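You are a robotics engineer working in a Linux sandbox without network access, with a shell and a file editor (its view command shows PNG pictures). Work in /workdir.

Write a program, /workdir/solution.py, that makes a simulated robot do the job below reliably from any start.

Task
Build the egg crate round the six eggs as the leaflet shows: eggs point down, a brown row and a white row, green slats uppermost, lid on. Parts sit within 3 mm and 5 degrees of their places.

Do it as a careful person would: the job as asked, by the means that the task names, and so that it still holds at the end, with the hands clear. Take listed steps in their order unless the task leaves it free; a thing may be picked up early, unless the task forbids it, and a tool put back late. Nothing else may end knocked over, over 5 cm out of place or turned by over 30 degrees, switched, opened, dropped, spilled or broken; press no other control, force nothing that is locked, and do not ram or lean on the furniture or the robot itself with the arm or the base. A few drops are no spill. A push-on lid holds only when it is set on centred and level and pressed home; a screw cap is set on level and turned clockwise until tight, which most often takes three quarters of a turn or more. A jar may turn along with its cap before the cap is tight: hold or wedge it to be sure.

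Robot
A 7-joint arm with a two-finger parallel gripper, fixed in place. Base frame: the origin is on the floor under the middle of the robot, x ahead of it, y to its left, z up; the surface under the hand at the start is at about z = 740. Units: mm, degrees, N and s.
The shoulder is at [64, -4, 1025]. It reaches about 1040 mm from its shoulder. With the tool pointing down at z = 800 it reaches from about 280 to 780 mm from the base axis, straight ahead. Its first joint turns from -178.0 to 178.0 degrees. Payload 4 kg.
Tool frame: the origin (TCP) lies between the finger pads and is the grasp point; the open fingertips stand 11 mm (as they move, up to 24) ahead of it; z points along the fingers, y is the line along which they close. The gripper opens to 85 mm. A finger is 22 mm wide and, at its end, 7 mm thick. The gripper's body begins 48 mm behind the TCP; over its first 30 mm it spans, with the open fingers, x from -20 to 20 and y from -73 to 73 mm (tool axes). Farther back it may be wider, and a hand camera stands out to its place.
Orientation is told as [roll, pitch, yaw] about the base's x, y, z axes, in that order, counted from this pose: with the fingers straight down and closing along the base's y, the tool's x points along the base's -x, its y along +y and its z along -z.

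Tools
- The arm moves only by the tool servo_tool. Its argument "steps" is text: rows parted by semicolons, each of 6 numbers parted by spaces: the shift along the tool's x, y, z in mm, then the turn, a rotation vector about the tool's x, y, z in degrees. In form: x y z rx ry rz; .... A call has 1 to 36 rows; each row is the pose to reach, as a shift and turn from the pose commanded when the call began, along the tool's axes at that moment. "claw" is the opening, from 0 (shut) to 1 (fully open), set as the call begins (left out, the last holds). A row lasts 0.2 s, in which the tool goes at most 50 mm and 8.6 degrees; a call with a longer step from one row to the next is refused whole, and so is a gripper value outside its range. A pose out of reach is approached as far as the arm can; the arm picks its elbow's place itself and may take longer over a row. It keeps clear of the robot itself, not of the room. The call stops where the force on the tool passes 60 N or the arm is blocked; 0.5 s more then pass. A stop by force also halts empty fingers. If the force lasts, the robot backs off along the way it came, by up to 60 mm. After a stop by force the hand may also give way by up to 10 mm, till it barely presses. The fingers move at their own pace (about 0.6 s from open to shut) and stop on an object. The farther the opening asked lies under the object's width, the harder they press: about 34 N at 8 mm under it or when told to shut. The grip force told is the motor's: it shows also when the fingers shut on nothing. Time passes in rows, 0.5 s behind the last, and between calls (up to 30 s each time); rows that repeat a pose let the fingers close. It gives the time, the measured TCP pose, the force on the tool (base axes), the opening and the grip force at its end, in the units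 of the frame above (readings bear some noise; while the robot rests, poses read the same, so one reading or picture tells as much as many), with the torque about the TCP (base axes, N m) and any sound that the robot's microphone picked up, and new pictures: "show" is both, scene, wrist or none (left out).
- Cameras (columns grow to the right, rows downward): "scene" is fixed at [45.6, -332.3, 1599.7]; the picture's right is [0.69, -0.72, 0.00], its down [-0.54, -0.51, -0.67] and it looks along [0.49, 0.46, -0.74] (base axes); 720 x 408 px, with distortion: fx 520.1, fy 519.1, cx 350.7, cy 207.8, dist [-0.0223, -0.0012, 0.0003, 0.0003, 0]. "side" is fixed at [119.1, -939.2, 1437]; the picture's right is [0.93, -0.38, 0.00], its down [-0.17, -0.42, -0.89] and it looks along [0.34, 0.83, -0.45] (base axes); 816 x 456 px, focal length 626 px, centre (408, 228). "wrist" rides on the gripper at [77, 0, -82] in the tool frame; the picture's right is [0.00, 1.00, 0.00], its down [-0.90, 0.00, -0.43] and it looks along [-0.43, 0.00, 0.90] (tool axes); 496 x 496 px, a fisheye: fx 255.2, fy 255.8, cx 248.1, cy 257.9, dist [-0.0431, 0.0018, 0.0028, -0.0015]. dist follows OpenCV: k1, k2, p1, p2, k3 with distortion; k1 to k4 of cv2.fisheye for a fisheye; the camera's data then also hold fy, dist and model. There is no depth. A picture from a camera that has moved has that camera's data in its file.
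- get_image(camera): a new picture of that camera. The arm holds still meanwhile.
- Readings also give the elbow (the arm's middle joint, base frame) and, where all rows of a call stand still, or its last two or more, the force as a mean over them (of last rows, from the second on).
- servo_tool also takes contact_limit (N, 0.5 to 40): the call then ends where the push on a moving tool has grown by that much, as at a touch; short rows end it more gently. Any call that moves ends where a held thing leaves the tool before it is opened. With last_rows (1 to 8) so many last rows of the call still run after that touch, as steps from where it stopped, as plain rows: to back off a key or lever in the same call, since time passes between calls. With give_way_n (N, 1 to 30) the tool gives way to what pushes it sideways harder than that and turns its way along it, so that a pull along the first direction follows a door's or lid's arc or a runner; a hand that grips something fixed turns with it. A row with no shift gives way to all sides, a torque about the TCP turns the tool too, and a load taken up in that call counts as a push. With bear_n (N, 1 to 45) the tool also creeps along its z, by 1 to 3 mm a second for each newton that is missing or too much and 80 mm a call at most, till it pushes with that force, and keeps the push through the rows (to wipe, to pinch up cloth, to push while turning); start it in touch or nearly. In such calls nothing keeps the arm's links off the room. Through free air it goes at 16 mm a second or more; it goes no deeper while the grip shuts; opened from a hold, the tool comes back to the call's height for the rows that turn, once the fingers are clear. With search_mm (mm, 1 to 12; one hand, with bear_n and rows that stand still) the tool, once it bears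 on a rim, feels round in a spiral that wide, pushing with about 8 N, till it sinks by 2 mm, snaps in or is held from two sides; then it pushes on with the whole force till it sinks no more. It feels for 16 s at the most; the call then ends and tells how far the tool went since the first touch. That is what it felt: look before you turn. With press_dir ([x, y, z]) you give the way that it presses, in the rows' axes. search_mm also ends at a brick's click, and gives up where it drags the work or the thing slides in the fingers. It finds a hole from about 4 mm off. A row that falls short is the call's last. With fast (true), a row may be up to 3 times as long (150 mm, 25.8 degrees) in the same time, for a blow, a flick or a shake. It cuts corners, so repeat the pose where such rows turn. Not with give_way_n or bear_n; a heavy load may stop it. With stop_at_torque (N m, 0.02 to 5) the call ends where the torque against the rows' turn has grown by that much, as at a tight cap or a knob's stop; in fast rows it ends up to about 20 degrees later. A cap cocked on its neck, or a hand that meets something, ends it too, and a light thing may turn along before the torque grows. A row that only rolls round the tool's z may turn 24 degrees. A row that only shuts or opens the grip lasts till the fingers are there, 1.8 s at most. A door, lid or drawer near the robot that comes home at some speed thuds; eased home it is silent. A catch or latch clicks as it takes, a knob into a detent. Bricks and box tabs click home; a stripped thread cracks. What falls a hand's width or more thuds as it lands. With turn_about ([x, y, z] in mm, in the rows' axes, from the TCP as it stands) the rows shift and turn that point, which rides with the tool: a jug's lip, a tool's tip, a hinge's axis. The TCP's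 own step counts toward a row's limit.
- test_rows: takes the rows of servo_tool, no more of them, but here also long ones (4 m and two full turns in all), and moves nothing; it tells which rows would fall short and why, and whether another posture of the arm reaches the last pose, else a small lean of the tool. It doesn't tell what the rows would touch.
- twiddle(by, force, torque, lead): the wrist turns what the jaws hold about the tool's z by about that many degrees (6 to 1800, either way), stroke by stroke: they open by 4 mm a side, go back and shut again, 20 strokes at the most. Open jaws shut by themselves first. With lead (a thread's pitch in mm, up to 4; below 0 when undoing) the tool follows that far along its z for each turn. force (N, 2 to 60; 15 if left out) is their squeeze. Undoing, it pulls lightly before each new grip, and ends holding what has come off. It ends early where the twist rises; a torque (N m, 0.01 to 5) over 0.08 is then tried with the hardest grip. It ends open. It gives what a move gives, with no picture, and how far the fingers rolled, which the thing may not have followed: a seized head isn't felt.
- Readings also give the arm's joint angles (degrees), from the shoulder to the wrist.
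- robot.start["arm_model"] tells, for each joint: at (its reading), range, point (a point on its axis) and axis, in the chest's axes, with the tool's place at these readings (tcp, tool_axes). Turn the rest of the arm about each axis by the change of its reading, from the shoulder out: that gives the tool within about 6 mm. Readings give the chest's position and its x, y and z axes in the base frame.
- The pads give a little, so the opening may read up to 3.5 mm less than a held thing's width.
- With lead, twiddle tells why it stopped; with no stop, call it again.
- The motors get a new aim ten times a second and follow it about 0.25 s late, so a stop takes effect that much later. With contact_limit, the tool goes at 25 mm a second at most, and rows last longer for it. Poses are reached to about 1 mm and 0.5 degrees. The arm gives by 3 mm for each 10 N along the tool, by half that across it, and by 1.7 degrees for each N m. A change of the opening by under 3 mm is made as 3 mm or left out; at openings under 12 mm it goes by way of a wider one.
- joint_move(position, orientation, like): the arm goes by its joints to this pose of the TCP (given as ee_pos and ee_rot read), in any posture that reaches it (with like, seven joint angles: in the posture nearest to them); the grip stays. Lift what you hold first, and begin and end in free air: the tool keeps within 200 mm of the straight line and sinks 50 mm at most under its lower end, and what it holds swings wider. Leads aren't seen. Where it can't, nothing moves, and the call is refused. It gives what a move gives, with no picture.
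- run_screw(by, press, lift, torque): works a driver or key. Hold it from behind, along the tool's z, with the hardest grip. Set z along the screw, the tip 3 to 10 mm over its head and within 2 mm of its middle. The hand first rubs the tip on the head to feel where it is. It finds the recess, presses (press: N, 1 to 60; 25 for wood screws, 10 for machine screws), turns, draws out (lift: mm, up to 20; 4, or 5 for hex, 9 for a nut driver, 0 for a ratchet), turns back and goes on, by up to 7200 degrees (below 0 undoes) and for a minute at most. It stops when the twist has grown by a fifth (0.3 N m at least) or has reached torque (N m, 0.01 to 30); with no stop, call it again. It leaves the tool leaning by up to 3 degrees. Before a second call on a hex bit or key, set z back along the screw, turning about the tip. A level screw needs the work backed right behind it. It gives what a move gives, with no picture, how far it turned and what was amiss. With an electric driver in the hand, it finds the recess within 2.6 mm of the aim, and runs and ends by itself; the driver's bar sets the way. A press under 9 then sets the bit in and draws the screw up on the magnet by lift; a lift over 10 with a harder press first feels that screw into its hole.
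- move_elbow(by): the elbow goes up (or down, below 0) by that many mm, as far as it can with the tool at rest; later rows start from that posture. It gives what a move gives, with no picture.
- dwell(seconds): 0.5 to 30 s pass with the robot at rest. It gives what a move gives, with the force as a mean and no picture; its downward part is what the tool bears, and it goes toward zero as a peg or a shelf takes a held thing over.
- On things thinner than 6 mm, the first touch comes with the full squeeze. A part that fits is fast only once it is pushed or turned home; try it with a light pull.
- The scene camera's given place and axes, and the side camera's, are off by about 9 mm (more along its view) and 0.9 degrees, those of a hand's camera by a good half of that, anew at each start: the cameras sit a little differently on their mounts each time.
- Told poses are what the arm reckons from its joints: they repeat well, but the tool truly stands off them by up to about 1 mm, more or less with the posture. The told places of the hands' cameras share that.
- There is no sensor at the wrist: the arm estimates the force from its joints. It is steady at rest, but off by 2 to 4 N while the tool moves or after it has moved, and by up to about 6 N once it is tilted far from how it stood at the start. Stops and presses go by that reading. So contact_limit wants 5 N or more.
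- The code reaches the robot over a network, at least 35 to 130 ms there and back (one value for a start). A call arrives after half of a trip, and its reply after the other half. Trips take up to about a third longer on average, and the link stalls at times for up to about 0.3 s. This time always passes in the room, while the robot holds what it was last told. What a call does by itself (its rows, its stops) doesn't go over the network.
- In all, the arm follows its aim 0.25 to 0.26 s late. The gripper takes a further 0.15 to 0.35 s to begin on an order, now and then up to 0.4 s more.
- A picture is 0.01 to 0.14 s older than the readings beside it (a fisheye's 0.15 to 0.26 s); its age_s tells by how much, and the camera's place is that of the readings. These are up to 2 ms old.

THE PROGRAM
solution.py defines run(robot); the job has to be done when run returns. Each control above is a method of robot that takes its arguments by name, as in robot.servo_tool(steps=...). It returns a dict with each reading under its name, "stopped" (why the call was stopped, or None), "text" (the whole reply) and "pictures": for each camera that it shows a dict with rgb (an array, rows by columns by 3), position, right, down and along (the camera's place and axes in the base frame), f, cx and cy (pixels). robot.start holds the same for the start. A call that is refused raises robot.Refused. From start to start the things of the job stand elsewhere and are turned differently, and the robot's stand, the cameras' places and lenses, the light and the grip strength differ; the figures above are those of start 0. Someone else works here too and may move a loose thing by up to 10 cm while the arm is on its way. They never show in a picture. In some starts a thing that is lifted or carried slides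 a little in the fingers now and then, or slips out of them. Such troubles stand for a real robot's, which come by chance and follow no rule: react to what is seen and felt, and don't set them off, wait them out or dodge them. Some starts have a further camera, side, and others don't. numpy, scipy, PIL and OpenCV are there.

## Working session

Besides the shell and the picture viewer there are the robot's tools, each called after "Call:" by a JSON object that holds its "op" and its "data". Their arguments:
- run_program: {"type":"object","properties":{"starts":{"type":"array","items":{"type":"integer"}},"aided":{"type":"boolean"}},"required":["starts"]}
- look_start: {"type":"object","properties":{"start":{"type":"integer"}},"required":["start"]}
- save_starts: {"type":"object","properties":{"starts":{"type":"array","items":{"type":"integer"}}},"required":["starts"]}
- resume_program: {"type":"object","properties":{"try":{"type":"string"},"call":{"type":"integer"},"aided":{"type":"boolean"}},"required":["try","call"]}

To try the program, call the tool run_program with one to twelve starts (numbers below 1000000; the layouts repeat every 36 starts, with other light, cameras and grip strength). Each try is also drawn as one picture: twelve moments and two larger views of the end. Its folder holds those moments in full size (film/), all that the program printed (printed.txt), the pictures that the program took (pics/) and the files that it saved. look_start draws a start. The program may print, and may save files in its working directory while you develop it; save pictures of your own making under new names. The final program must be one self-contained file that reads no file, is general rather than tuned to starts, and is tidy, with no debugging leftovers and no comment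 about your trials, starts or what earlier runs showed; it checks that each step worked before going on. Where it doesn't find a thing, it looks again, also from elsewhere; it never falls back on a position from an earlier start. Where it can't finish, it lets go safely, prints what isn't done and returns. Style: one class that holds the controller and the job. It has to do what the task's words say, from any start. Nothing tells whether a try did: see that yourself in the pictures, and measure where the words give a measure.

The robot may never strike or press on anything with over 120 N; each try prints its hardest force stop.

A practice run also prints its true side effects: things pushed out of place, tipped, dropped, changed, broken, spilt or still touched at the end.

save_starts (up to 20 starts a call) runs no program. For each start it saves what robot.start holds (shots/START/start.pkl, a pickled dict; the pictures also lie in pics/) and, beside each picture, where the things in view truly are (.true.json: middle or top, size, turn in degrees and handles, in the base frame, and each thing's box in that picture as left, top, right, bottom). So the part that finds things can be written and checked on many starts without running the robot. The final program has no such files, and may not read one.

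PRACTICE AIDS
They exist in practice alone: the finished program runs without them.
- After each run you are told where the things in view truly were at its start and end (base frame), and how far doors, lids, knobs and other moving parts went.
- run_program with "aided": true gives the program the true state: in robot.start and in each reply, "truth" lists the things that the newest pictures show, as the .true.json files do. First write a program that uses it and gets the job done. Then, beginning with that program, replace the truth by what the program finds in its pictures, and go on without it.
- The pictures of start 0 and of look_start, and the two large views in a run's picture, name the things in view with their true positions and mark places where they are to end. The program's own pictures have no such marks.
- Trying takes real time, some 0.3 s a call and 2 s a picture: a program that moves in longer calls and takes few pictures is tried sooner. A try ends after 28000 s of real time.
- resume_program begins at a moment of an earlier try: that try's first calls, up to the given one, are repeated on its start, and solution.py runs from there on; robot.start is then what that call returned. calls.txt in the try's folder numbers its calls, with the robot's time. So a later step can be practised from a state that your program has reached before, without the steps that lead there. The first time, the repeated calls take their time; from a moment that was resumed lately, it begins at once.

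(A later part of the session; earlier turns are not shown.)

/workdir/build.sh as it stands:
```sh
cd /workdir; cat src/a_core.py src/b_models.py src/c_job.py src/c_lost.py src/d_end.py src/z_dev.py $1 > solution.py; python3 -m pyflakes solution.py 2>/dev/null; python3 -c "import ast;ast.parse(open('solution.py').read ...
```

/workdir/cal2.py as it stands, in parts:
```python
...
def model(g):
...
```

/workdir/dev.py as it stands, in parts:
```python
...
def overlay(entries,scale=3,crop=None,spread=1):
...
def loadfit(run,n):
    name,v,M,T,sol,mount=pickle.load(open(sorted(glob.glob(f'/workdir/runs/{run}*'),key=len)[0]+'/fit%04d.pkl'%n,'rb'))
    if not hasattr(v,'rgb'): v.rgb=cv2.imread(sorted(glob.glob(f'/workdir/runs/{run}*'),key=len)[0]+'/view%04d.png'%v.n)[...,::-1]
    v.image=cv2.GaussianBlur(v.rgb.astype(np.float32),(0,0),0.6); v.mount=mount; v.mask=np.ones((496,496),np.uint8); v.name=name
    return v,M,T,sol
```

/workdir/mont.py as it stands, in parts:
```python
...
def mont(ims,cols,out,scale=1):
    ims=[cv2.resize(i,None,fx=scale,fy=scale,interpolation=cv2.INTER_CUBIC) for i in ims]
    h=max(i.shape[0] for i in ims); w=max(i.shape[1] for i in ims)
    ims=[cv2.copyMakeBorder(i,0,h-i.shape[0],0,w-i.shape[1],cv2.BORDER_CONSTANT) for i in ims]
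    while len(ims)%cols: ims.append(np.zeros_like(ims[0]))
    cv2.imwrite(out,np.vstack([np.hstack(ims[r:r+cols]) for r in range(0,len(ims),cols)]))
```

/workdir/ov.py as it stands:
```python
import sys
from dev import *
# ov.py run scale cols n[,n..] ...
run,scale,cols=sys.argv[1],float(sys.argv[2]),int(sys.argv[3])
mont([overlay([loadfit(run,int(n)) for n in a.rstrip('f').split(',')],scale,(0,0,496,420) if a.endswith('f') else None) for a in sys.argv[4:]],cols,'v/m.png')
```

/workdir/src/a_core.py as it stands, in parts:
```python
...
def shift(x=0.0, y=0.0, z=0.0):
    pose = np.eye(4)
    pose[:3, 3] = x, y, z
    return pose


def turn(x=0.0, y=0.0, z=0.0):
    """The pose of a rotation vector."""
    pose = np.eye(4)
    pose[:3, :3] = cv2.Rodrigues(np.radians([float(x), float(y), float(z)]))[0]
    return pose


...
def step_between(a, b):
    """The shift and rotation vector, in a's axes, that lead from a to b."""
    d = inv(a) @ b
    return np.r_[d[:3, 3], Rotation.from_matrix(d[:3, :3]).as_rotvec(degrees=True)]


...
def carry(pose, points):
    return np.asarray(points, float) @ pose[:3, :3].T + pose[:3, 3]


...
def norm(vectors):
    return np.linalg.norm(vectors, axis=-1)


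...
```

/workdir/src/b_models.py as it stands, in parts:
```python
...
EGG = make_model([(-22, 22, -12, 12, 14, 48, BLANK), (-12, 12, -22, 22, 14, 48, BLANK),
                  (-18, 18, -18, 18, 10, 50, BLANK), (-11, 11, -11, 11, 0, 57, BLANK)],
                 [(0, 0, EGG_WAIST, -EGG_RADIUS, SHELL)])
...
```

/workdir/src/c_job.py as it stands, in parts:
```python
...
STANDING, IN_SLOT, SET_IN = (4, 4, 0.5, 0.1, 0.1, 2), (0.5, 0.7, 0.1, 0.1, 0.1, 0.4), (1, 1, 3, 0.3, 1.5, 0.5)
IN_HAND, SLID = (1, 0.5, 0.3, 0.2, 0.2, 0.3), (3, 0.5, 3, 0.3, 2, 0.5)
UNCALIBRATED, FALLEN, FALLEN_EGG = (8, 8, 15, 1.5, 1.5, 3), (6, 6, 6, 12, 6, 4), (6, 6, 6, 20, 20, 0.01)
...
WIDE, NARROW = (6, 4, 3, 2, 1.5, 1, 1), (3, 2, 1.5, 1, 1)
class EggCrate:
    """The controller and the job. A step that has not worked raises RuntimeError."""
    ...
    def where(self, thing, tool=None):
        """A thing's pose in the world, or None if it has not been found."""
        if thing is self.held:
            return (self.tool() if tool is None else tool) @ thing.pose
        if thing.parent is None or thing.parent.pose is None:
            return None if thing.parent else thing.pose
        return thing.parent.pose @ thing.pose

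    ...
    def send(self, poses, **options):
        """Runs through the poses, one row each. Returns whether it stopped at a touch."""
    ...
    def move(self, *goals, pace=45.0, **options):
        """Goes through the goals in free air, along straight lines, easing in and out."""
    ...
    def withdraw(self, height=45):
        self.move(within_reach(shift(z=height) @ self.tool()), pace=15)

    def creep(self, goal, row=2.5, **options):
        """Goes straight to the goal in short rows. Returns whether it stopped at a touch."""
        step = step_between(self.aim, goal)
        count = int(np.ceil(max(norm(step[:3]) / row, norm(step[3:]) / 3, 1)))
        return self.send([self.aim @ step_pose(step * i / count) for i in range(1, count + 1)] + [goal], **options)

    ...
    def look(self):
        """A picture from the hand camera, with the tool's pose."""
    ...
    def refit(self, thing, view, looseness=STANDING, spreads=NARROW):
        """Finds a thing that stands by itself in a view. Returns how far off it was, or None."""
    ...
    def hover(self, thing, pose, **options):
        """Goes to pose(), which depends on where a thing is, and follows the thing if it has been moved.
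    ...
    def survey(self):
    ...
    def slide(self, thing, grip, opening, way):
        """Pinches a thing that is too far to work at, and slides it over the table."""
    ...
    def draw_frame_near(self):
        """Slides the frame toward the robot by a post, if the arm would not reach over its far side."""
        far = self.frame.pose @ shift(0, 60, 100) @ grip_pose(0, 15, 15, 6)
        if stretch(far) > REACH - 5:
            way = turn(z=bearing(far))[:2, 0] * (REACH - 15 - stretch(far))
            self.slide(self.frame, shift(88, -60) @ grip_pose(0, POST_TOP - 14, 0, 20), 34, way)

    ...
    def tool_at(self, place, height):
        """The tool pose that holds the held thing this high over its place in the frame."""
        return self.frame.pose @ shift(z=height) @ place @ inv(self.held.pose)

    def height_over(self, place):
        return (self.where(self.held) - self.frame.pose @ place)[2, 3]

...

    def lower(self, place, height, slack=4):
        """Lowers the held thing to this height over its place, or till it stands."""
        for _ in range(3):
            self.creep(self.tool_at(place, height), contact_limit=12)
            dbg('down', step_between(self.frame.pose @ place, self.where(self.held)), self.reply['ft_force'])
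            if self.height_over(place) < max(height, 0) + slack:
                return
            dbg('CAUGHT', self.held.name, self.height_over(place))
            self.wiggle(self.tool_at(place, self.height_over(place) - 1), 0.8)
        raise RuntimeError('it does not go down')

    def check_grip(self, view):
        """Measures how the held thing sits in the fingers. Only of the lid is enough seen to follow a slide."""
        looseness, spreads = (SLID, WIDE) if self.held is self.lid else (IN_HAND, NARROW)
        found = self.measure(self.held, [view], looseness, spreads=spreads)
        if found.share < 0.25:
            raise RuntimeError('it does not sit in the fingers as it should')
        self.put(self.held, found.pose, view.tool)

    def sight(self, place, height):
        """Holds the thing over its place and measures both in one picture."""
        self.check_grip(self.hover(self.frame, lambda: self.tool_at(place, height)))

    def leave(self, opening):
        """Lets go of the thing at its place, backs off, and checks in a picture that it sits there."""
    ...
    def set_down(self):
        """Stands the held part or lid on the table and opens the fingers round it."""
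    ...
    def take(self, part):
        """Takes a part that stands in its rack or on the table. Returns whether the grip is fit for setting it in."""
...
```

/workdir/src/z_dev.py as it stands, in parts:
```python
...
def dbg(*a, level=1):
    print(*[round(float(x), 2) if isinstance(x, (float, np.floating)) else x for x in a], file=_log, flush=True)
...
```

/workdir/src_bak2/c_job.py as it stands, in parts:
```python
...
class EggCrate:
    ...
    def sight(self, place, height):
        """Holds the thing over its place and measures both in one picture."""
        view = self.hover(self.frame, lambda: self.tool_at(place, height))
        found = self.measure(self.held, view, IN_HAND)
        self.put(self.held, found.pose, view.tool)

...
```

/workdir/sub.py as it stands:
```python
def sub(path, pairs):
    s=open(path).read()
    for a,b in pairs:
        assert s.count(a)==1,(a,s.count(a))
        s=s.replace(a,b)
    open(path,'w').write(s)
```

```bash
cd /workdir && for s in 47 56; do echo "## $s"; awk '/===== long plain/{n++} n==1' runs/017_start$s/dbg.txt | tail -n +8 | cut -c1-170; done
```

```text
## 47
move [542.26 454.76 831.67] -84 err [-0.18  0.42 -0.49  0.1   0.12 -0.23] st 626 t 357.1
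  TRUTH long slat off [1.12 0.89 0.23] tilt 0 w 6.0 t 357.1
  fit 111 view 62 long plain slat [ 0.15  0.04 -0.01  0.   -0.   -0.03] share 0.66/83
move [704.74 216.93 877.75] -102 err [-0.44  0.25  0.14 -0.09  0.09  0.09] st 660 t 360.9
  TRUTH long slat off [ 0.66  0.86 -0.18] tilt 0 w 6.0 t 360.9
  fit 112 view 63 frame [ 0.1  -0.03 -0.09 -0.02 -0.01  0.11] share 0.90/270
  fit 113 view 63 long plain slat [ 0.43  0.37 -0.03  0.02 -0.01  0.15] share 0.67/92
move [704.48 217.38 863.43] -102 err [-0.04 -0.37 -0.08 -0.07 -0.02  0.08] st 657 t 362.1
  TRUTH long slat off [ 0.14  0.31 -0.14] tilt 0 w 6.0 t 362.1
  fit 114 view 64 frame [-0.34  0.06  0.28 -0.02 -0.01 -0.01] share 0.91/253
  fit 115 view 64 long plain slat [ 0.11  0.07 -0.01  0.01 -0.    0.12] share 0.59/92
move [704.62 217.86 859.23] -102 err [-0.42 -0.57  0.43  0.04 -0.02 -0.03] st 656 t 363.2
work 59.2 at [0.13 0.31 0.73 0.03 0.38 0.16] F [-1.6, 2.6, 2.7] [-0.23, -0.33, 0.03]
work 55.9 at [0.71 0.33 0.89 0.03 0.28 0.06] F [-1.8, 1.8, 3.3] [-0.25, -0.31, 0.08]
work 54.7 at [0.8  0.23 1.21 0.03 0.18 0.06] F [-1.8, 1.1, 3.4] [-0.33, -0.24, 0.08]
wiggled 54.0
work 54.7 at [-0.04  0.13  0.1   0.03  0.08  0.16] F [-0.6, 2.7, -0.7] [-0.29, -0.17, -0.05]
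STOPPED stopped in row 8: the force on the tool changed by as much as was asked; the commanded pose now lies on the row's line, as far along as the tool got [704.8, 217.3
down [ 0.43  0.33 49.3   0.03  0.08  0.16] [-1.8, 2.1, 0.7]
CAUGHT long plain slat 49.3
STOPPED stopped in row 5: the force on the tool changed by as much as was asked; the commanded pose now lies on the row's line, as far along as the tool got [704.5, 217.8
down [ 0.14 -0.17 48.88 -0.17 -0.12 -0.09] [-1.8, 0.8, 1.0]
CAUGHT long plain slat 48.88
STOPPED stopped in row 5: the force on the tool changed by as much as was asked; the commanded pose now lies on the row's line, as far along as the tool got [704.5, 218.2
down [-0.25 -0.26 48.28 -0.17 -0.12 -0.09] [-1.2, 1.6, 1.0]
CAUGHT long plain slat 48.28
TROUBLE long plain slat it does not go down 396.4 [704.6, 218.3, 844.1]
   after long slat [707.0, 224.0, 822.0] -102.0 8
   after short slat [540.0, 45.0, 763.0] -90.0 0
   after long slat [587.0, 464.0, 763.0] -85.0 0
   after short slat [584.0, 45.0, 763.0] -90.0 0
   after long slat [630.0, 468.0, 763.0] -85.0 0
   after short slat [628.0, 45.0, 763.0] -90.0 0
   after long slat [674.0, 473.0, 763.0] -85.0 0
   after short slat [672.0, 45.0, 763.0] -90.0 0
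move [704.58 218.32 889.08] -102 err [ 1.09 -0.02  0.17  0.03 -0.    0.  ] st 663 t 398.2
move [359.52 254.16 798.16] -90 err [ 0.32 -0.33  1.28 -0.35 -0.1   0.02] st 353 t 402.4
set down [-0.55  1.   -1.33  0.31 -0.13 -0.14] [-0.5, 1.2, 8.8]
move [360.48 255.1  801.73] -90 err [ 0.6   0.51  1.23 -0.02 -0.09  0.01] st 355 t 408.0
move [559.62 414.66 953.61] -140 err [ 0.24 -0.43  0.31 -0.08  0.12  0.02] st 586 t 412.9
  fit 116 view 65 long rack [-0.27 -0.02 -0.42 -0.02 -0.    0.07] share 0.88/973
GRIP long plain slat (15, 0, 0)
move [361.   254.39 802.89] -90 err [-0.37  0.2   1.03 -0.08  0.02  0.12] st 356 t 416.9
  fit 117 view 66 long plain slat [-0.   -0.09 -0.03  0.   -0.    0.06] share 0.85/110
move [360.92 254.32 792.87] -90 err [0.53 0.18 0.63 0.03 0.02 0.2 ] st 354 t 418.0
  fit 118 view 67 long plain slat [-0.15  0.01 -0.04 -0.   -0.    0.09] share 0.73/104
move [360.95 254.52 792.83] -90 err [ 0.43  0.25  0.25 -0.07  0.02  0.27] st 354 t 419.1
gripped long plain slat 6.0 18.7 [-0.1  -0.02  0.38  0.05  0.   -0.19]
move [360.96 254.53 822.81] -90 err [-0.3   0.54  0.24  0.07  0.01 -0.15] st 361 t 424.3
  TRUTH long slat off [-0.43  0.54  0.23] tilt 1 w 6.0 t 424.3
  fit 119 view 68 long plain slat [ 0.01 -0.    0.01  0.    0.01  0.13] share 0.68/83
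move [704.96 217.4  877.37] -102 err [ 0.11 -0.26 -0.62 -0.32  0.01 -0.05] st 661 t 428.5
  TRUTH long slat off [-0.7   0.82  0.73] tilt 1 w 6.0 t 428.5
  fit 120 view 69 frame [-0.94 -0.87  0.02 -0.01 -0.01 -0.05] share 0.89/265
  fit 121 view 69 long plain slat [-0.01  0.41 -0.01  0.02  0.    0.05] share 0.60/93
move [703.93 218.48 863.09] -102 err [ 0.03  0.38 -0.1  -0.27 -0.09 -0.14] st 657 t 429.7
  TRUTH long slat off [0.42 0.03 0.54] tilt 1 w 6.0 t 429.7
  fit 122 view 70 frame [-0.01  0.24 -0.25 -0.02 -0.   -0.04] share 0.93/248
  fit 123 view 70 long plain slat [-0.05  0.1  -0.    0.01  0.    0.04] share 0.64/93
move [703.97 218.4  858.33] -102 err [ 0.1   0.39  0.37 -0.13 -0.08 -0.22] st 656 t 430.9
work 59.2 at [-0.34  0.74  0.76  0.22  0.    0.18] F [0.1, 3.0, 1.1] [-0.29, -0.07, 0.07]
work 56.0 at [0.31 0.48 1.02 0.31 0.2  0.05] F [0.7, 1.6, 2.1] [-0.26, -0.06, -0.09]
work 54.7 at [0.27 0.38 1.3  0.31 0.3  0.05] F [0.6, 2.1, 1.9] [-0.26, -0.01, -0.04]
wiggled 54.15
work 54.7 at [-0.37 -0.08  0.46  0.22  0.    0.18] F [-0.5, 3.2, 0.5] [-0.41, -0.18, -0.01]
down [-0.47  0.19 23.15  0.22 -0.1   0.18] [-0.5, 4.2, 1.9]
move [704.25 218.91 863.28] -102 err [ 0.03 -0.34 -0.42 -0.01  0.04  0.01] st 657 t 447.2
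  fit 124 view 71 frame [-0.68 -0.3   0.05 -0.02 -0.01  0.11] share 0.91/249
  fit 125 view 71 long plain slat [ 0.07 -0.3  -0.38  0.01 -0.21 -0.08] share 0.84/130
LEFT long plain slat [ 0.07 -0.3  -0.38  0.01 -0.21 -0.08] 0.84 130
   IN long slat 0.2 60.3 33.6 t0; long divider 0.5 1.1 20.6 t0; cross divider -27.2 1.4 20.6 t0; cross divider 28.2 0.9 20.6 t0; brown egg -55.8 -27.2 35.6 t1; brown egg 
## 56
move [566.28 453.44 831.03] -89 err [-0.25  1.12 -0.03  0.05 -0.1  -0.04] st 639 t 358.6
  TRUTH long slat off [0.44 1.72 0.05] tilt 0 w 5.9 t 358.6
  fit 111 view 62 long plain slat [0.56 0.32 0.01 0.14 0.01 0.06] share 0.69/128
move [690.31 220.64 877.95] -102 err [ 0.05  0.27  0.27 -0.03  0.02 -0.27] st 648 t 362.3
  TRUTH long slat off [-0.02  0.9   0.33] tilt 0 w 5.9 t 362.3
  fit 112 view 63 frame [-0.44 -0.06 -0.19 -0.02 -0.03  0.17] share 0.81/255
  fit 113 view 63 long plain slat [-0.37  0.   -0.   -0.03  0.    0.12] share 0.57/128
move [690.3  220.98 863.51] -102 err [-0.13  0.45 -0.24 -0.03  0.02 -0.23] st 645 t 363.7
  TRUTH long slat off [0.36 0.83 0.34] tilt 0 w 5.9 t 363.7
  fit 114 view 64 frame [ 0.33  0.5   0.21 -0.01 -0.01 -0.08] share 0.81/226
  fit 115 view 64 long plain slat [-0.16  0.05 -0.   -0.02  0.01  0.05] share 0.60/128
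move [690.62 220.28 859.13] -103 err [ 0.    0.99  0.14 -0.15  0.12  0.09] st 644 t 365.0
work 59.2 at [-0.21  0.13  0.43 -0.    0.11 -0.14] F [0.9, 0.7, 2.1] [-0.05, 0.09, 0.33]
work 55.6 at [-0.06  0.47  0.83  0.09  0.41 -0.06] F [-0.3, -0.1, 3.9] [0.09, 0.01, 0.36]
work 54.7 at [-0.08  0.57  0.47  0.09  0.41 -0.06] F [0.0, 0.4, 4.3] [0.06, 0.03, 0.38]
STOPPED stopped in row 8: the force on the tool changed by as much as was asked; the commanded pose now lies on the row's line, as far along as the tool got [690.3, 219.5
down [ 0.71 -0.16 48.05 -0.    0.21 -0.14] [0.0, -0.2, 3.5]
CAUGHT long plain slat 48.05
STOPPED stopped in row 5: the force on the tool changed by as much as was asked; the commanded pose now lies on the row's line, as far along as the tool got [690.7, 220.4
down [-0.13  0.   47.72 -0.    0.01  0.16] [0.7, -0.4, 2.9]
CAUGHT long plain slat 47.72
STOPPED stopped in row 5: the force on the tool changed by as much as was asked; the commanded pose now lies on the row's line, as far along as the tool got [690.5, 220.4
down [-0.15 -0.18 47.43 -0.    0.11  0.06] [0.4, -0.9, 3.1]
CAUGHT long plain slat 47.43
TROUBLE long plain slat it does not go down 391.7 [690.9, 220.5, 843.4]
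   after long slat [693.0, 226.0, 822.0] -103.0 8
   after short slat [540.0, 45.0, 763.0] -90.0 0
   after long slat [612.0, 460.0, 763.0] -89.0 0
   after short slat [584.0, 45.0, 763.0] -90.0 0
   after long slat [656.0, 460.0, 763.0] -89.0 0
   after short slat [628.0, 45.0, 763.0] -90.0 0
   after long slat [700.0, 461.0, 763.0] -89.0 0
   after short slat [672.0, 45.0, 763.0] -90.0 0
move [690.92 220.46 888.35] -103 err [ 0.67  0.33  0.33  0.05 -0.2  -0.01] st 651 t 393.6
move [359.6  293.82 797.77] -90 err [ 1.07  0.9   0.57  0.03 -0.19  0.3 ] st 375 t 397.6
set down [-1.29  0.74 -1.8  -0.1  -0.28 -0.32] [1.3, 1.8, 7.9]
move [360.83 295.53 800.93] -91 err [ 1.3   0.25  0.47 -0.08  0.04 -0.05] st 379 t 403.2
move [577.14 410.79 952.8 ] -142 err [ 0.6  -0.31  1.5  -0.32 -0.13 -0.15] st 596 t 408.2
  fit 116 view 65 long rack [-0.3   0.04 -0.03 -0.    0.   -0.07] share 0.87/976
GRIP long plain slat (15, 0, 0)
move [360.7  295.04 802.9 ] -90 err [ 0.85  0.29  0.53  0.13 -0.34  0.15] st 377 t 412.2
  fit 117 view 66 long plain slat [-0.25  0.17  0.02  0.   -0.   -0.21] share 0.64/168
move [360.84 295.38 792.86] -91 err [ 1.07  0.15  0.35 -0.02 -0.19  0.41] st 375 t 413.4
  fit 118 view 67 long plain slat [ 0.25  0.08 -0.05 -0.01 -0.   -0.17] share 0.62/159
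move [360.96 295.13 792.84] -91 err [ 1.09 -0.17  0.44  0.01 -0.16  0.15] st 375 t 414.6
gripped long plain slat 5.9 21.5 [ 0.68 -0.23 -0.19  0.04 -0.3   0.19]
move [360.94 295.1  822.8 ] -91 err [ 0.81  0.35  0.12  0.01 -0.24  0.23] st 382 t 419.8
  TRUTH long slat off [0.49 1.68 0.6 ] tilt 0 w 5.9 t 419.8
  fit 119 view 68 long plain slat [ 0.32  0.33 -0.02  0.01 -0.    0.04] share 0.42/127
move [690.86 221.18 878.46] -102 err [ 0.22  0.09  0.12 -0.16 -0.1   0.1 ] st 649 t 423.9
  TRUTH long slat off [0.29 0.64 0.14] tilt 0 w 5.9 t 423.9
  fit 120 view 69 frame [-0.62 -0.88 -0.15 -0.02 -0.02 -0.12] share 0.81/255
  fit 121 view 69 long plain slat [-0.32  0.04  0.   -0.03  0.01  0.17] share 0.54/127
move [690.04 221.57 864.02] -103 err [ 0.25  0.11  0.09 -0.06 -0.08 -0.01] st 645 t 425.2
  TRUTH long slat off [1.04 0.5  0.53] tilt 0 w 5.9 t 425.2
  fit 122 view 70 frame [-0.12 -0.1  -0.11 -0.01 -0.03 -0.11] share 0.81/243
  fit 123 view 70 long plain slat [ 0.34  0.07 -0.01 -0.03 -0.01  0.05] share 0.59/127
move [689.93 221.91 859.44] -103 err [ 0.03  0.46  0.26 -0.06 -0.07  0.17] st 643 t 426.4
work 59.2 at [ 0.05  1.01  0.7   0.24 -0.   -0.26] F [1.6, 0.0, 3.8] [0.01, 0.0, 0.5]
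work 55.9 at [ 0.43  1.02  1.72  0.25  0.2  -0.26] F [1.3, -1.1, 5.0] [0.13, -0.04, 0.49]
wiggled 55.9
work 54.7 at [ 0.74  0.15  1.   -0.05  0.1  -0.09] F [0.4, -1.7, 4.2] [0.01, 0.14, 0.57]
STOPPED stopped in row 8: the force on the tool changed by as much as was asked; the commanded pose now lies on the row's line, as far along as the tool got [689.6, 221.3
down [ 0.54 -0.   49.32  0.24  0.2   0.04] [1.0, 0.5, 2.4]
CAUGHT long plain slat 49.32
STOPPED stopped in row 5: the force on the tool changed by as much as was asked; the commanded pose now lies on the row's line, as far along as the tool got [689.9, 221.8
down [ 0.19 -0.02 48.79 -0.05 -0.1   0.11] [1.4, 0.3, 2.5]
CAUGHT long plain slat 48.79
STOPPED stopped in row 5: the force on the tool changed by as much as was asked; the commanded pose now lies on the row's line, as far along as the tool got [689.9, 221.9
down [ 0.16 -0.11 48.68 -0.14 -0.2   0.14] [0.4, -0.1, 2.5]
CAUGHT long plain slat 48.68
TROUBLE long plain slat it does not go down 459.2 [690.4, 222.4, 844.6]
   after long slat [693.0, 227.0, 822.0] -103.0 8
   after short slat [540.0, 45.0, 763.0] -90.0 0
   after long slat [612.0, 460.0, 763.0] -89.0 0
   after short slat [584.0, 45.0, 763.0] -90.0 0
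   after long slat [656.0, 460.0, 763.0] -89.0 0
   after short slat [628.0, 45.0, 763.0] -90.0 0
   after long slat [700.0, 461.0, 763.0] -89.0 0
   after short slat [672.0, 45.0, 763.0] -90.0 0
move [690.36 222.38 889.61] -103 err [ 1.04  0.81  0.49  0.07 -0.1   0.18] st 651 t 461.1
LATE [ 2.97  0.41  0.49 -0.25  0.02  0.36] time_s: 465.1 | ee_pos: [360.0, 297.7, 798.5] | ee_rot: [0.2, 14.7, -90.6] | ft_force: [1.9, 2.0, 1.8] | torque: [-0.29, 0.22, 
move [359.57 294.71 798.22] -90 err [ 2.84  0.31  0.56 -0.25  0.02  0.36] st 376 t 467.3
set down [-3.07  0.65 -1.96  0.24 -0.1  -0.4 ] [1.6, 2.4, 6.3]
LATE [ 2.74  1.14  0.61 -0.02  0.02  0.01] time_s: 473.1 | ee_pos: [361.2, 300.5, 801.2] | ee_rot: [0.1, 14.7, -90.6] | ft_force: [-0.1, 1.4, -0.5] | torque: [-0.08, -0.1
move [360.03 297.7  801.09] -91 err [ 2.6   0.94  0.78 -0.02  0.02  0.01] st 378 t 475.3
move [577.17 410.98 952.75] -142 err [ 1.74  0.13  0.58 -0.    0.01  0.26] st 596 t 480.3
  fit 124 view 71 long rack [ 0.51 -0.1  -0.08 -0.01 -0.    0.01] share 0.85/975
GRIP long plain slat (15, 0, 0)
move [360.61 296.85 802.83] -90 err [2.   0.78 0.46 0.08 0.14 0.31] st 378 t 484.3
  fit 125 view 72 long plain slat [ 0.32  0.1   0.03  0.01 -0.   -0.08] share 0.62/165
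move [360.71 296.52 792.84] -91 err [1.49 0.37 0.54 0.19 0.02 0.07] st 376 t 485.5
  fit 126 view 73 long plain slat [1.33 0.11 0.03 0.   0.   0.17] share 0.50/156
move [360.85 295.18 792.91] -90 err [1.1  0.14 0.2  0.14 0.01 0.35] st 375 t 486.7
gripped long plain slat 5.9 21.4 [0.8  0.08 0.44 0.11 0.   0.37]
move [360.86 295.19 822.9 ] -90 err [1.32 0.54 0.15 0.12 0.01 0.4 ] st 382 t 492.2
  TRUTH long slat off [-1.19  0.64  0.82] tilt 1 w 5.9 t 492.2
  fit 127 view 74 long plain slat [-0.05  0.34 -0.01  0.03  0.01  0.13] share 0.44/127
move [690.01 221.81 877.63] -103 err [-0.27 -0.47  0.17 -0.33  0.01  0.13] st 647 t 496.4
  TRUTH long slat off [-1.32  0.62  0.52] tilt 0 w 5.9 t 496.4
  fit 128 view 75 frame [-1.43 -0.72 -0.07 -0.01 -0.02 -0.24] share 0.80/253
  fit 129 view 75 long plain slat [ 0.01  0.04 -0.01 -0.03 -0.    0.09] share 0.55/127
move [689.52 223.07 863.21] -103 err [ 0.57  0.2  -0.67 -0.28  0.01 -0.19] st 643 t 497.6
  TRUTH long slat off [-0.58  0.45 -0.07] tilt 0 w 5.9 t 497.6
  fit 130 view 76 frame [-0.15 -0.06  0.12 -0.01 -0.   -0.01] share 0.80/248
  fit 131 view 76 long plain slat [ 0.    0.12 -0.01 -0.01  0.    0.18] share 0.54/127
move [689.28 223.24 858.89] -103 err [ 0.53  0.21  0.03 -0.27  0.01  0.12] st 642 t 498.9
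work 59.2 at [-0.01  0.52  1.45 -0.3   0.21 -0.03] F [0.0, 0.8, 2.0] [0.12, -0.08, 0.38]
wiggled 59.03
work 55.0 at [-0.59  0.17  1.13 -0.21  0.31 -0.15] F [0.6, 0.9, 2.2] [0.2, 0.1, 0.35]
work 54.7 at [-0.61  0.26  1.06 -0.21  0.31 -0.15] F [0.8, 0.6, 2.1] [0.25, 0.07, 0.32]
down [-0.62  0.13 27.05 -0.21  0.21 -0.05] [-0.3, 0.3, 8.0]
CAUGHT long plain slat 27.05
down [-0.07 -0.39 26.83 -0.21  0.01 -0.05] [0.6, 0.9, 7.6]
move [689.01 223.26 867.47] -103 err [ 0.31  0.03 -0.16 -0.03  0.01 -0.1 ] st 644 t 522.7
  fit 132 view 77 frame [ 0.48 -0.97 -0.02 -0.02 -0.03 -0.47] share 0.84/231
  fit 133 view 77 long plain slat [ 0.02 -1.14  0.51  0.07  0.37  1.09] share 0.39/196
LEFT long plain slat [ 0.02 -1.14  0.51  0.07  0.37  1.09] 0.39 196
   IN long slat -2.5 60.6 63.3 t22; long divider 1.0 1.8 20.3 t0; cross divider -27.8 2.2 20.3 t0; cross divider 28.7 2.2 20.3 t0; brown egg 0.6 -27.0 35.3 t6; brown egg 
```

```bash
cd /workdir && python3 ov.py 017_start56 2 2 130,131f 132,133f
```

```text
(no output)
```

View /workdir/v/m.png

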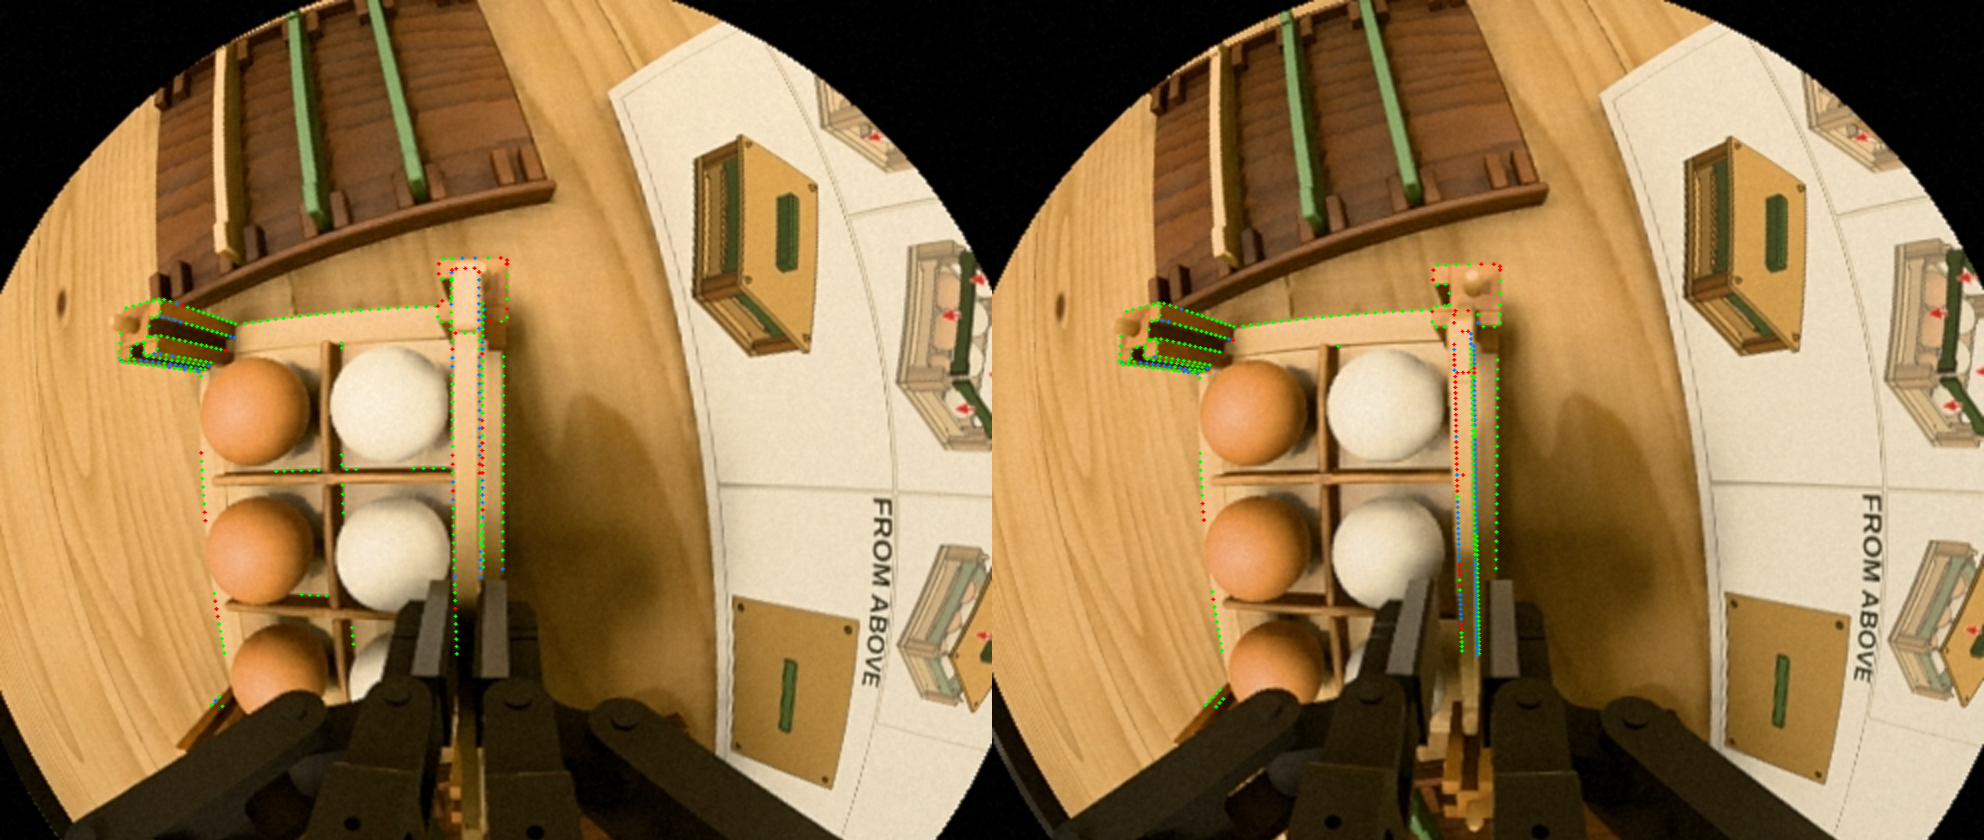

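```bash
cd /workdir && cat > u4.py <<'E'
from dev import *
ims=[]
for run,n in (('017_start56',131),('017_start56',140),('017_start47',115),('017_start47',132)):
    e=loadfit(run,n)
    ims.append(overlay([loadfit(run,n-1),e],3,(190,115,285,440)))
    v=e[0]; ims.append(cv2.resize(np.ascontiguousarray(v.rgb[115:440,190:285,::-1]),None,fx=3,fy=3,interpolation=cv2.INTER_CUBIC))
mont(ims,8,'v/m.png')
E
python3 u4.py
```

```text
(no output)
```

View /workdir/v/m.png

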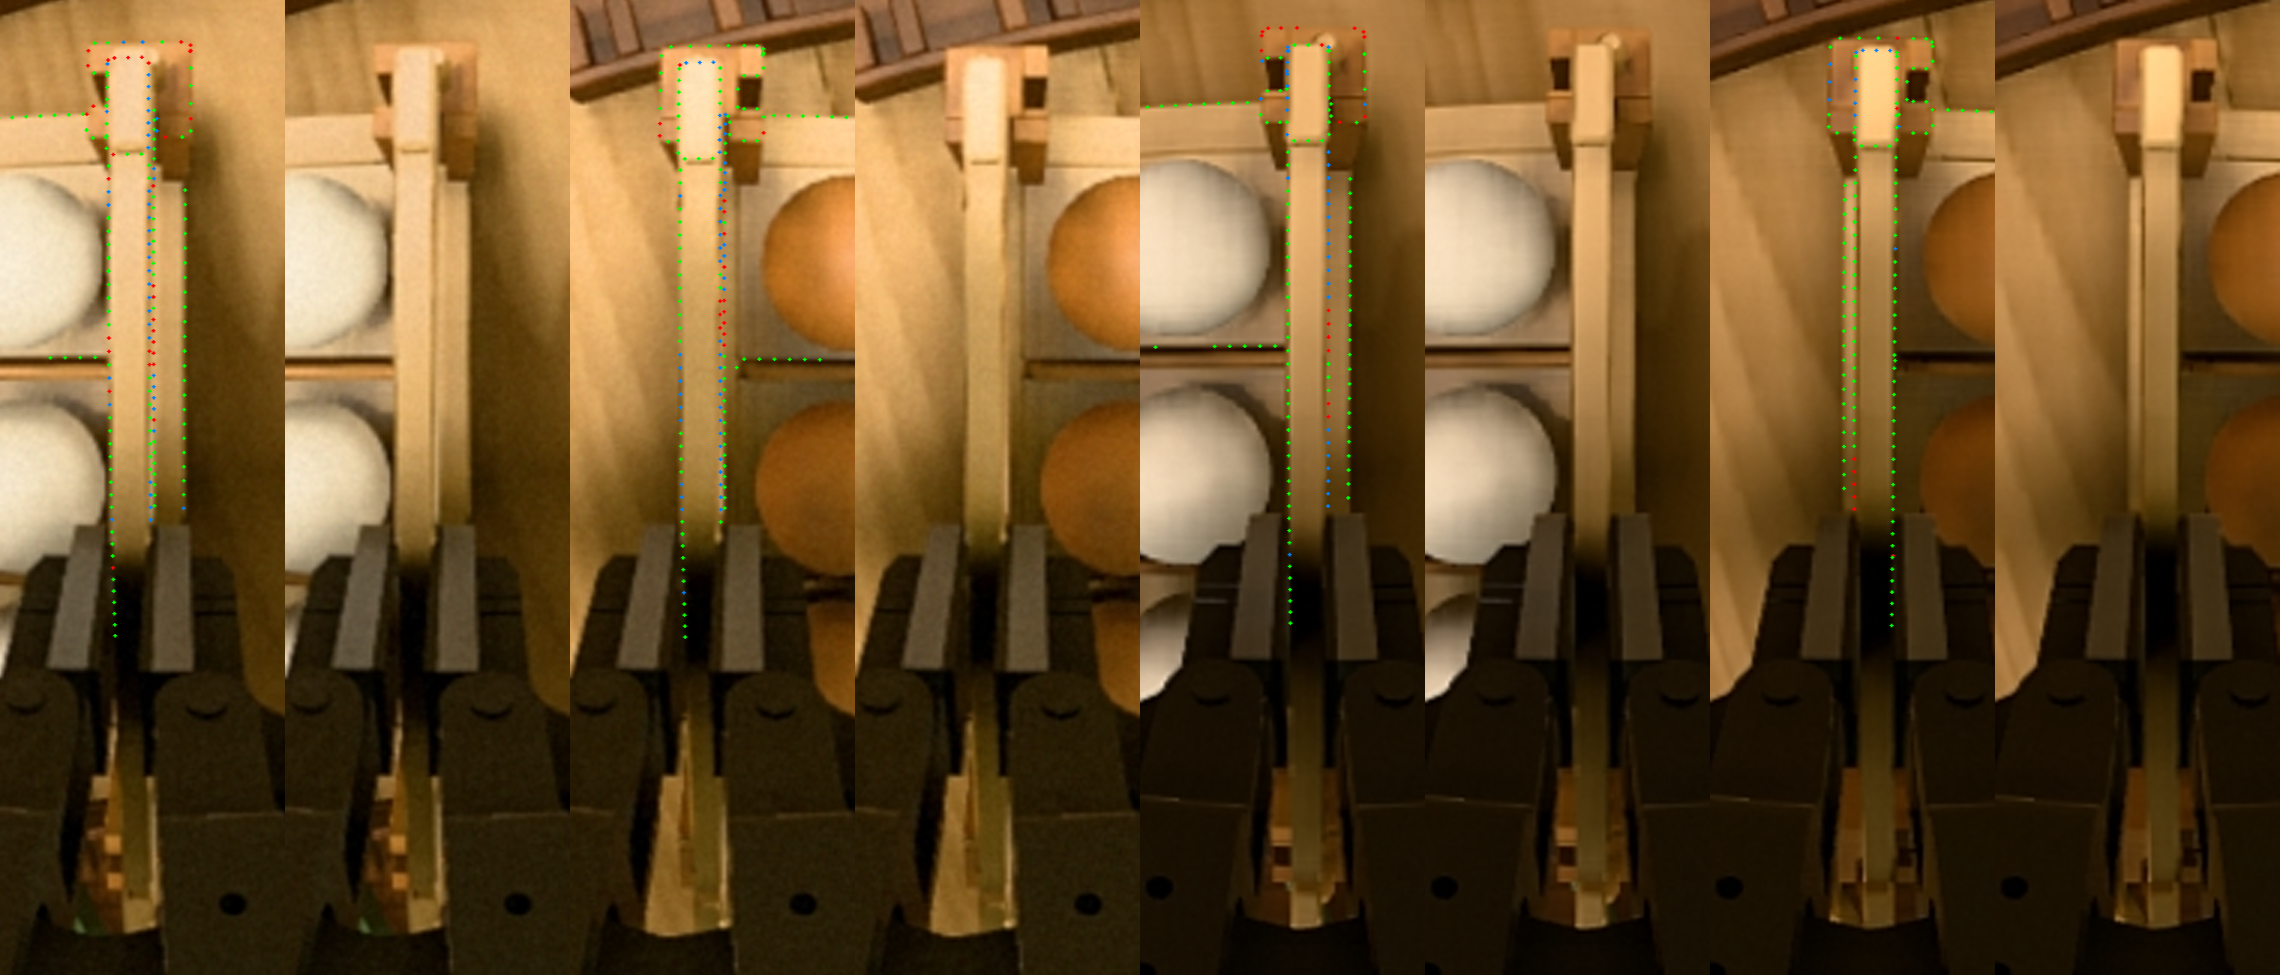

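```bash
cd /workdir && python3 - <<'E'
import re,glob
for d in sorted(glob.glob('runs/01[379]_start*')):
    for l in open(d+'/dbg.txt'):
        m=re.match(r'  TRUTH (.*) off \[(.*)\] tilt (\S+) w (\S+) t (\S+)',l)
        if m:
            o=[float(x) for x in m[2].split()]
            if 'lid' in m[1] or 'frame' in m[1] or max(map(abs,o))>25: continue
            if abs(o[2])>1.9 or abs(o[0])>2.3 or (m[3]!='None' and int(m[3])>2 and 'egg' not in m[1]): print(d[5:],l.strip())
E
```

```text
013_start0 TRUTH long divider off [0.41 0.33 0.  ] tilt 4 w 4.0 t 95.9
013_start0 TRUTH cross divider off [0.85 0.07 1.17] tilt 4 w 4.0 t 155.8
013_start0 TRUTH cross divider off [ 0.87  0.46 -1.17] tilt 3 w 4.0 t 161.2
013_start0 TRUTH cross divider off [ 1.02  0.35 -1.61] tilt 3 w 4.0 t 163.2
013_start1 TRUTH long divider off [-1.19  1.62 -1.21] tilt 8 w 4.1 t 97.7
013_start1 TRUTH white egg off [-1.65  0.35 -2.02] tilt 0 w 42.8 t 282.4
013_start1 TRUTH white egg off [-0.97  1.29 -2.22] tilt 0 w 42.8 t 286.9
013_start12 TRUTH long divider off [ 0.5  -0.08 -1.19] tilt 8 w 3.8 t 113.2
013_start12 TRUTH brown egg off [ 1.    0.22 -2.42] tilt 0 w 42.0 t 210.0
013_start12 TRUTH brown egg off [ 1.26 -0.21 -2.02] tilt 0 w 42.0 t 218.4
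013_start12 TRUTH brown egg off [ 0.46 -0.16 -2.31] tilt 0 w 42.0 t 220.2
013_start12 TRUTH brown egg off [ 0.1   0.3  -2.06] tilt 0 w 42.3 t 242.8
013_start12 TRUTH brown egg off [ 0.25 -0.11 -1.92] tilt 0 w 42.3 t 272.4
013_start12 TRUTH white egg off [ 0.21  0.56 -2.14] tilt 0 w 42.0 t 293.9
013_start12 TRUTH white egg off [ 0.74  0.25 -2.44] tilt 0 w 42.0 t 298.6
013_start12 TRUTH long slat off [-0.02 -0.06 -1.95] tilt 0 w 5.9 t 375.0
013_start12 TRUTH short slat off [-0.37  0.95 -2.03] tilt 0 w 5.9 t 434.9
013_start13 TRUTH long divider off [-0.5   0.1   0.48] tilt 7 w 3.9 t 97.3
013_start13 TRUTH long slat off [ 0.41  0.45 -2.29] tilt 0 w 6.0 t 499.0
013_start13 TRUTH long slat off [-0.51  0.33 -2.18] tilt 0 w 6.0 t 500.2
013_start14 TRUTH brown egg off [ 0.8   0.04 -2.18] tilt 1 w 42.8 t 249.8
013_start14 TRUTH brown egg off [-0.65 -0.33 -2.3 ] tilt 1 w 42.8 t 258.1
013_start14 TRUTH white egg off [ 0.43  0.13 -2.09] tilt 0 w 42.0 t 284.1
013_start2 TRUTH long divider off [-0.4   0.5   0.33] tilt 4 w 4.1 t 100.3
013_start2 TRUTH cross divider off [ 0.63 -0.08 -1.8 ] tilt 3 w 4.1 t 145.5
013_start2 TRUTH cross divider off [ 0.47 -0.66 -0.89] tilt 3 w 4.1 t 147.6
013_start2 TRUTH white egg off [ 0.38  0.4  -1.94] tilt 1 w 42.3 t 285.9
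013_start2 TRUTH long slat off [-1.61  0.18 -1.98] tilt 0 w 6.0 t 401.9
013_start2 TRUTH short slat off [-0.87  0.41 -4.11] tilt 0 w 6.0 t 468.3
013_start2 TRUTH short slat off [-0.57 -0.54 -3.92] tilt 0 w 6.0 t 469.6
013_start2 TRUTH short slat off [-0.55 -0.08 -1.98] tilt 0 w 6.0 t 622.7
013_start2 TRUTH short slat off [-0.61 -0.26 -2.38] tilt 0 w 6.0 t 624.0
013_start5 TRUTH long slat off [ 0.98 -0.68  2.01] tilt 0 w 6.1 t 495.0
013_start5 TRUTH long slat off [ 0.41 -0.46  2.21] tilt 0 w 6.1 t 498.6
013_start6 TRUTH brown egg off [-0.53 -0.32 -2.18] tilt 0 w 42.4 t 199.9
013_start6 TRUTH brown egg off [ 0.9   0.2  -1.96] tilt 1 w 42.0 t 263.8
013_start7 TRUTH long divider off [-0.75  0.17 -0.29] tilt 8 w 3.9 t 97.2
013_start7 TRUTH white egg off [ 0.24 -0.35 -2.36] tilt 0 w 42.1 t 264.1
013_start7 TRUTH white egg off [ 0.69 -0.04 -2.36] tilt 0 w 42.1 t 268.6
013_start7 TRUTH white egg off [ 0.34 -0.59 -2.45] tilt 0 w 42.1 t 270.4
017_start45 TRUTH long slat off [-0.71 -0.48 -2.15] tilt 0 w 5.9 t 361.6
017_start47 TRUTH long divider off [ 0.06  0.63 -0.1 ] tilt 8 w 4.0 t 105.8
017_start51 TRUTH long divider off [-0.26  0.97  0.94] tilt 4 w 4.0 t 104.3
017_start51 TRUTH long slat off [-1.48  0.47  2.17] tilt 1 w 6.1 t 377.0
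017_start52 TRUTH long divider off [-0.4   0.01 -0.27] tilt 4 w 4.1 t 106.0
017_start55 TRUTH long divider off [-0.61  0.79  1.11] tilt 5 w 4.2 t 171.9
017_start56 TRUTH long divider off [ 0.92  1.41 -0.13] tilt 8 w 3.8 t 107.6
017_start56 TRUTH long slat off [0.4  0.56 1.53] tilt 4 w 5.9 t 627.7
017_start56 TRUTH long slat off [0.79 1.15 1.83] tilt 16 w 5.9 t 629.0
017_start56 TRUTH long slat off [1.23 0.47 0.76] tilt 5 w 5.9 t 693.1
017_start56 TRUTH long slat off [0.16 1.04 1.59] tilt 16 w 5.9 t 694.3
017_start56 TRUTH long slat off [0.43 1.28 0.78] tilt 5 w 5.9 t 758.8
017_start56 TRUTH long slat off [0.48 0.65 1.22] tilt 16 w 5.9 t 760.1
017_start56 TRUTH long slat off [-1.    0.99  1.11] tilt 5 w 5.9 t 824.0
017_start56 TRUTH long slat off [-1.47  0.46  1.17] tilt 16 w 5.9 t 825.3
017_start56 TRUTH long slat off [0.5  1.38 0.62] tilt 5 w 5.9 t 889.6
017_start56 TRUTH long slat off [-0.02  1.64  2.23] tilt 16 w 5.9 t 890.9
017_start56 TRUTH long slat off [-0.61  1.65  0.88] tilt 5 w 5.9 t 954.9
017_start56 TRUTH long slat off [-0.57  0.8   2.29] tilt 16 w 5.9 t 956.2
017_start56 TRUTH long slat off [-0.55  0.84  1.11] tilt 4 w 5.9 t 1017.5
017_start56 TRUTH long slat off [-1.03  0.7   2.01] tilt 16 w 5.9 t 1018.8
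017_start56 TRUTH long slat off [-1.71  1.26  1.11] tilt 5 w 5.9 t 1080.4
017_start56 TRUTH long slat off [-0.59  0.89  1.11] tilt 17 w 5.9 t 1081.7
017_start57 TRUTH long slat off [ 0.08 -0.47  2.07] tilt 0 w 6.0 t 539.5
017_start59 TRUTH long divider off [-0.94  0.14 -0.05] tilt 7 w 3.9 t 111.5
017_start59 TRUTH short slat off [-0.1  -1.44 -2.9 ] tilt 0 w 6.0 t 574.4
017_start59 TRUTH short slat off [-0.63 -1.74 -2.57] tilt 0 w 6.0 t 575.8
019_start59 TRUTH long divider off [-1.27 -0.63  0.71] tilt 7 w 3.9 t 104.5
019_start59 TRUTH brown egg off [-0.5   0.04 -1.92] tilt 1 w 42.9 t 287.2
```

```bash
cd /workdir && rm -rf src_bak4 && cp -r src src_bak4 && python3 - <<'E'
from sub import sub
sub('src/c_job.py',[
('''    def lower(self, place, height, slack=4):''','''    def thread_in(self, place, rim):
        """Dips one end of the held slat into its slot, draws it home lengthwise, and brings the other end down.

        The end that passes the rim feels for its slot from side to side.
        """
        length = 2 * self.held.model.high[:, 0].max()

        def pose(along, side, first, second):
            pitch = turn(y=np.degrees((first - second) / length))
            return self.tool_at(place @ shift(along, side, (first + second) / 2) @ pitch, rim)

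        feel = [(1.5 * np.sin(np.radians(45 * i)), height) for i, height in enumerate(np.linspace(3, -4.5, 33))]
        self.move(pose(1.2, 0, 3, 6))
        self.send([pose(1.2, side, height, 6) for side, height in feel]
                  + [pose(-0.6, side, -4.5, height) for side, height in feel])

    def lower(self, place, height, slack=4):'''),
('''    def check_grip(self, view):
        """Measures how the held thing sits in the fingers. Only of the lid is enough seen to follow a slide."""
        looseness, spreads = (SLID, WIDE) if self.held is self.lid else (IN_HAND, NARROW)
''','''    def check_grip(self, view, looseness=IN_HAND):
        """Measures how the held thing sits in the fingers. Only of the lid is enough seen to follow a slide."""
        looseness, spreads = (SLID, WIDE) if self.held is self.lid else (looseness, NARROW)
'''),
('''        self.check_grip(self.hover(self.frame, lambda: self.tool_at(place, height)))''',
'''        view = self.hover(self.frame, lambda: self.tool_at(place, height))
        self.check_grip(view, IN_HAND if self.held.model is EGG else CARRIED)'''),
('''IN_HAND, SLID = (1, 0.5, 0.3, 0.2, 0.2, 0.3), (3, 0.5, 3, 0.3, 2, 0.5)''',
'''IN_HAND, CARRIED, SLID = (1, 0.5, 0.3, 0.2, 0.2, 0.3), (0.5, 0.05, 0.3, 0.02, 0.2, 0.02), (3, 0.5, 3, 0.3, 2, 0.5)'''),
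])
E
cat > x8.py <<'E'

def run(robot):
    j=EggCrate(robot)
    try:
        j.survey(); j.draw_frame_near()
        rng=np.random.default_rng(int(abs(robot.start['ee_pos'][0])*10))
        for part in [j.slats[i] for i in (0,1,2)]:
            place=part.place; rim=part.rim-place[2,3]
            j.take(part); j.sight(place,100-place[2,3])
            for k in range(8):
                j.sight(place,rim+6)
                e=rng.uniform(-1,1,3)*[0.9,0.8,0.3]*(k>0)
                p=place@shift(e[0],e[1])@turn(z=e[2])
                f0=j.frame.pose
                j.thread_in(p,rim)
                F=j.reply['ft_force']
                stop=j.creep(j.tool_at(p,rim-14),contact_limit=12)
                v=j.look(); j.refit(j.frame,v)
                c=carry(j.where(part),[0,0,15])
                t=min([t for t in v.truth if 'frame' not in t['name']],key=lambda t:norm(np.array(t['centre'])-c))
                bad=t['tilt']>1 or j.height_over(place)>rim-12
                dbg('TRIAL',part.name,place[:2,3],e,'F',F,'tilt',t['tilt'],'lag %.1f'%(j.height_over(place)-rim+14),'frame',step_between(f0,j.frame.pose)[[0,1,5]],'BAD' if bad else '')
                j.creep(j.tool_at(place,rim+6),row=5)
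                if bad:
                    j.withdraw(); j.set_down(); j.take(part); j.sight(place,100-place[2,3])
            j.thread_in(place,rim); j.lower(place,-2); j.leave(12)
    except RuntimeError as e: dbg('TROUBLE',e)
E
sh build.sh x8.py
```

```text
(no output)
```

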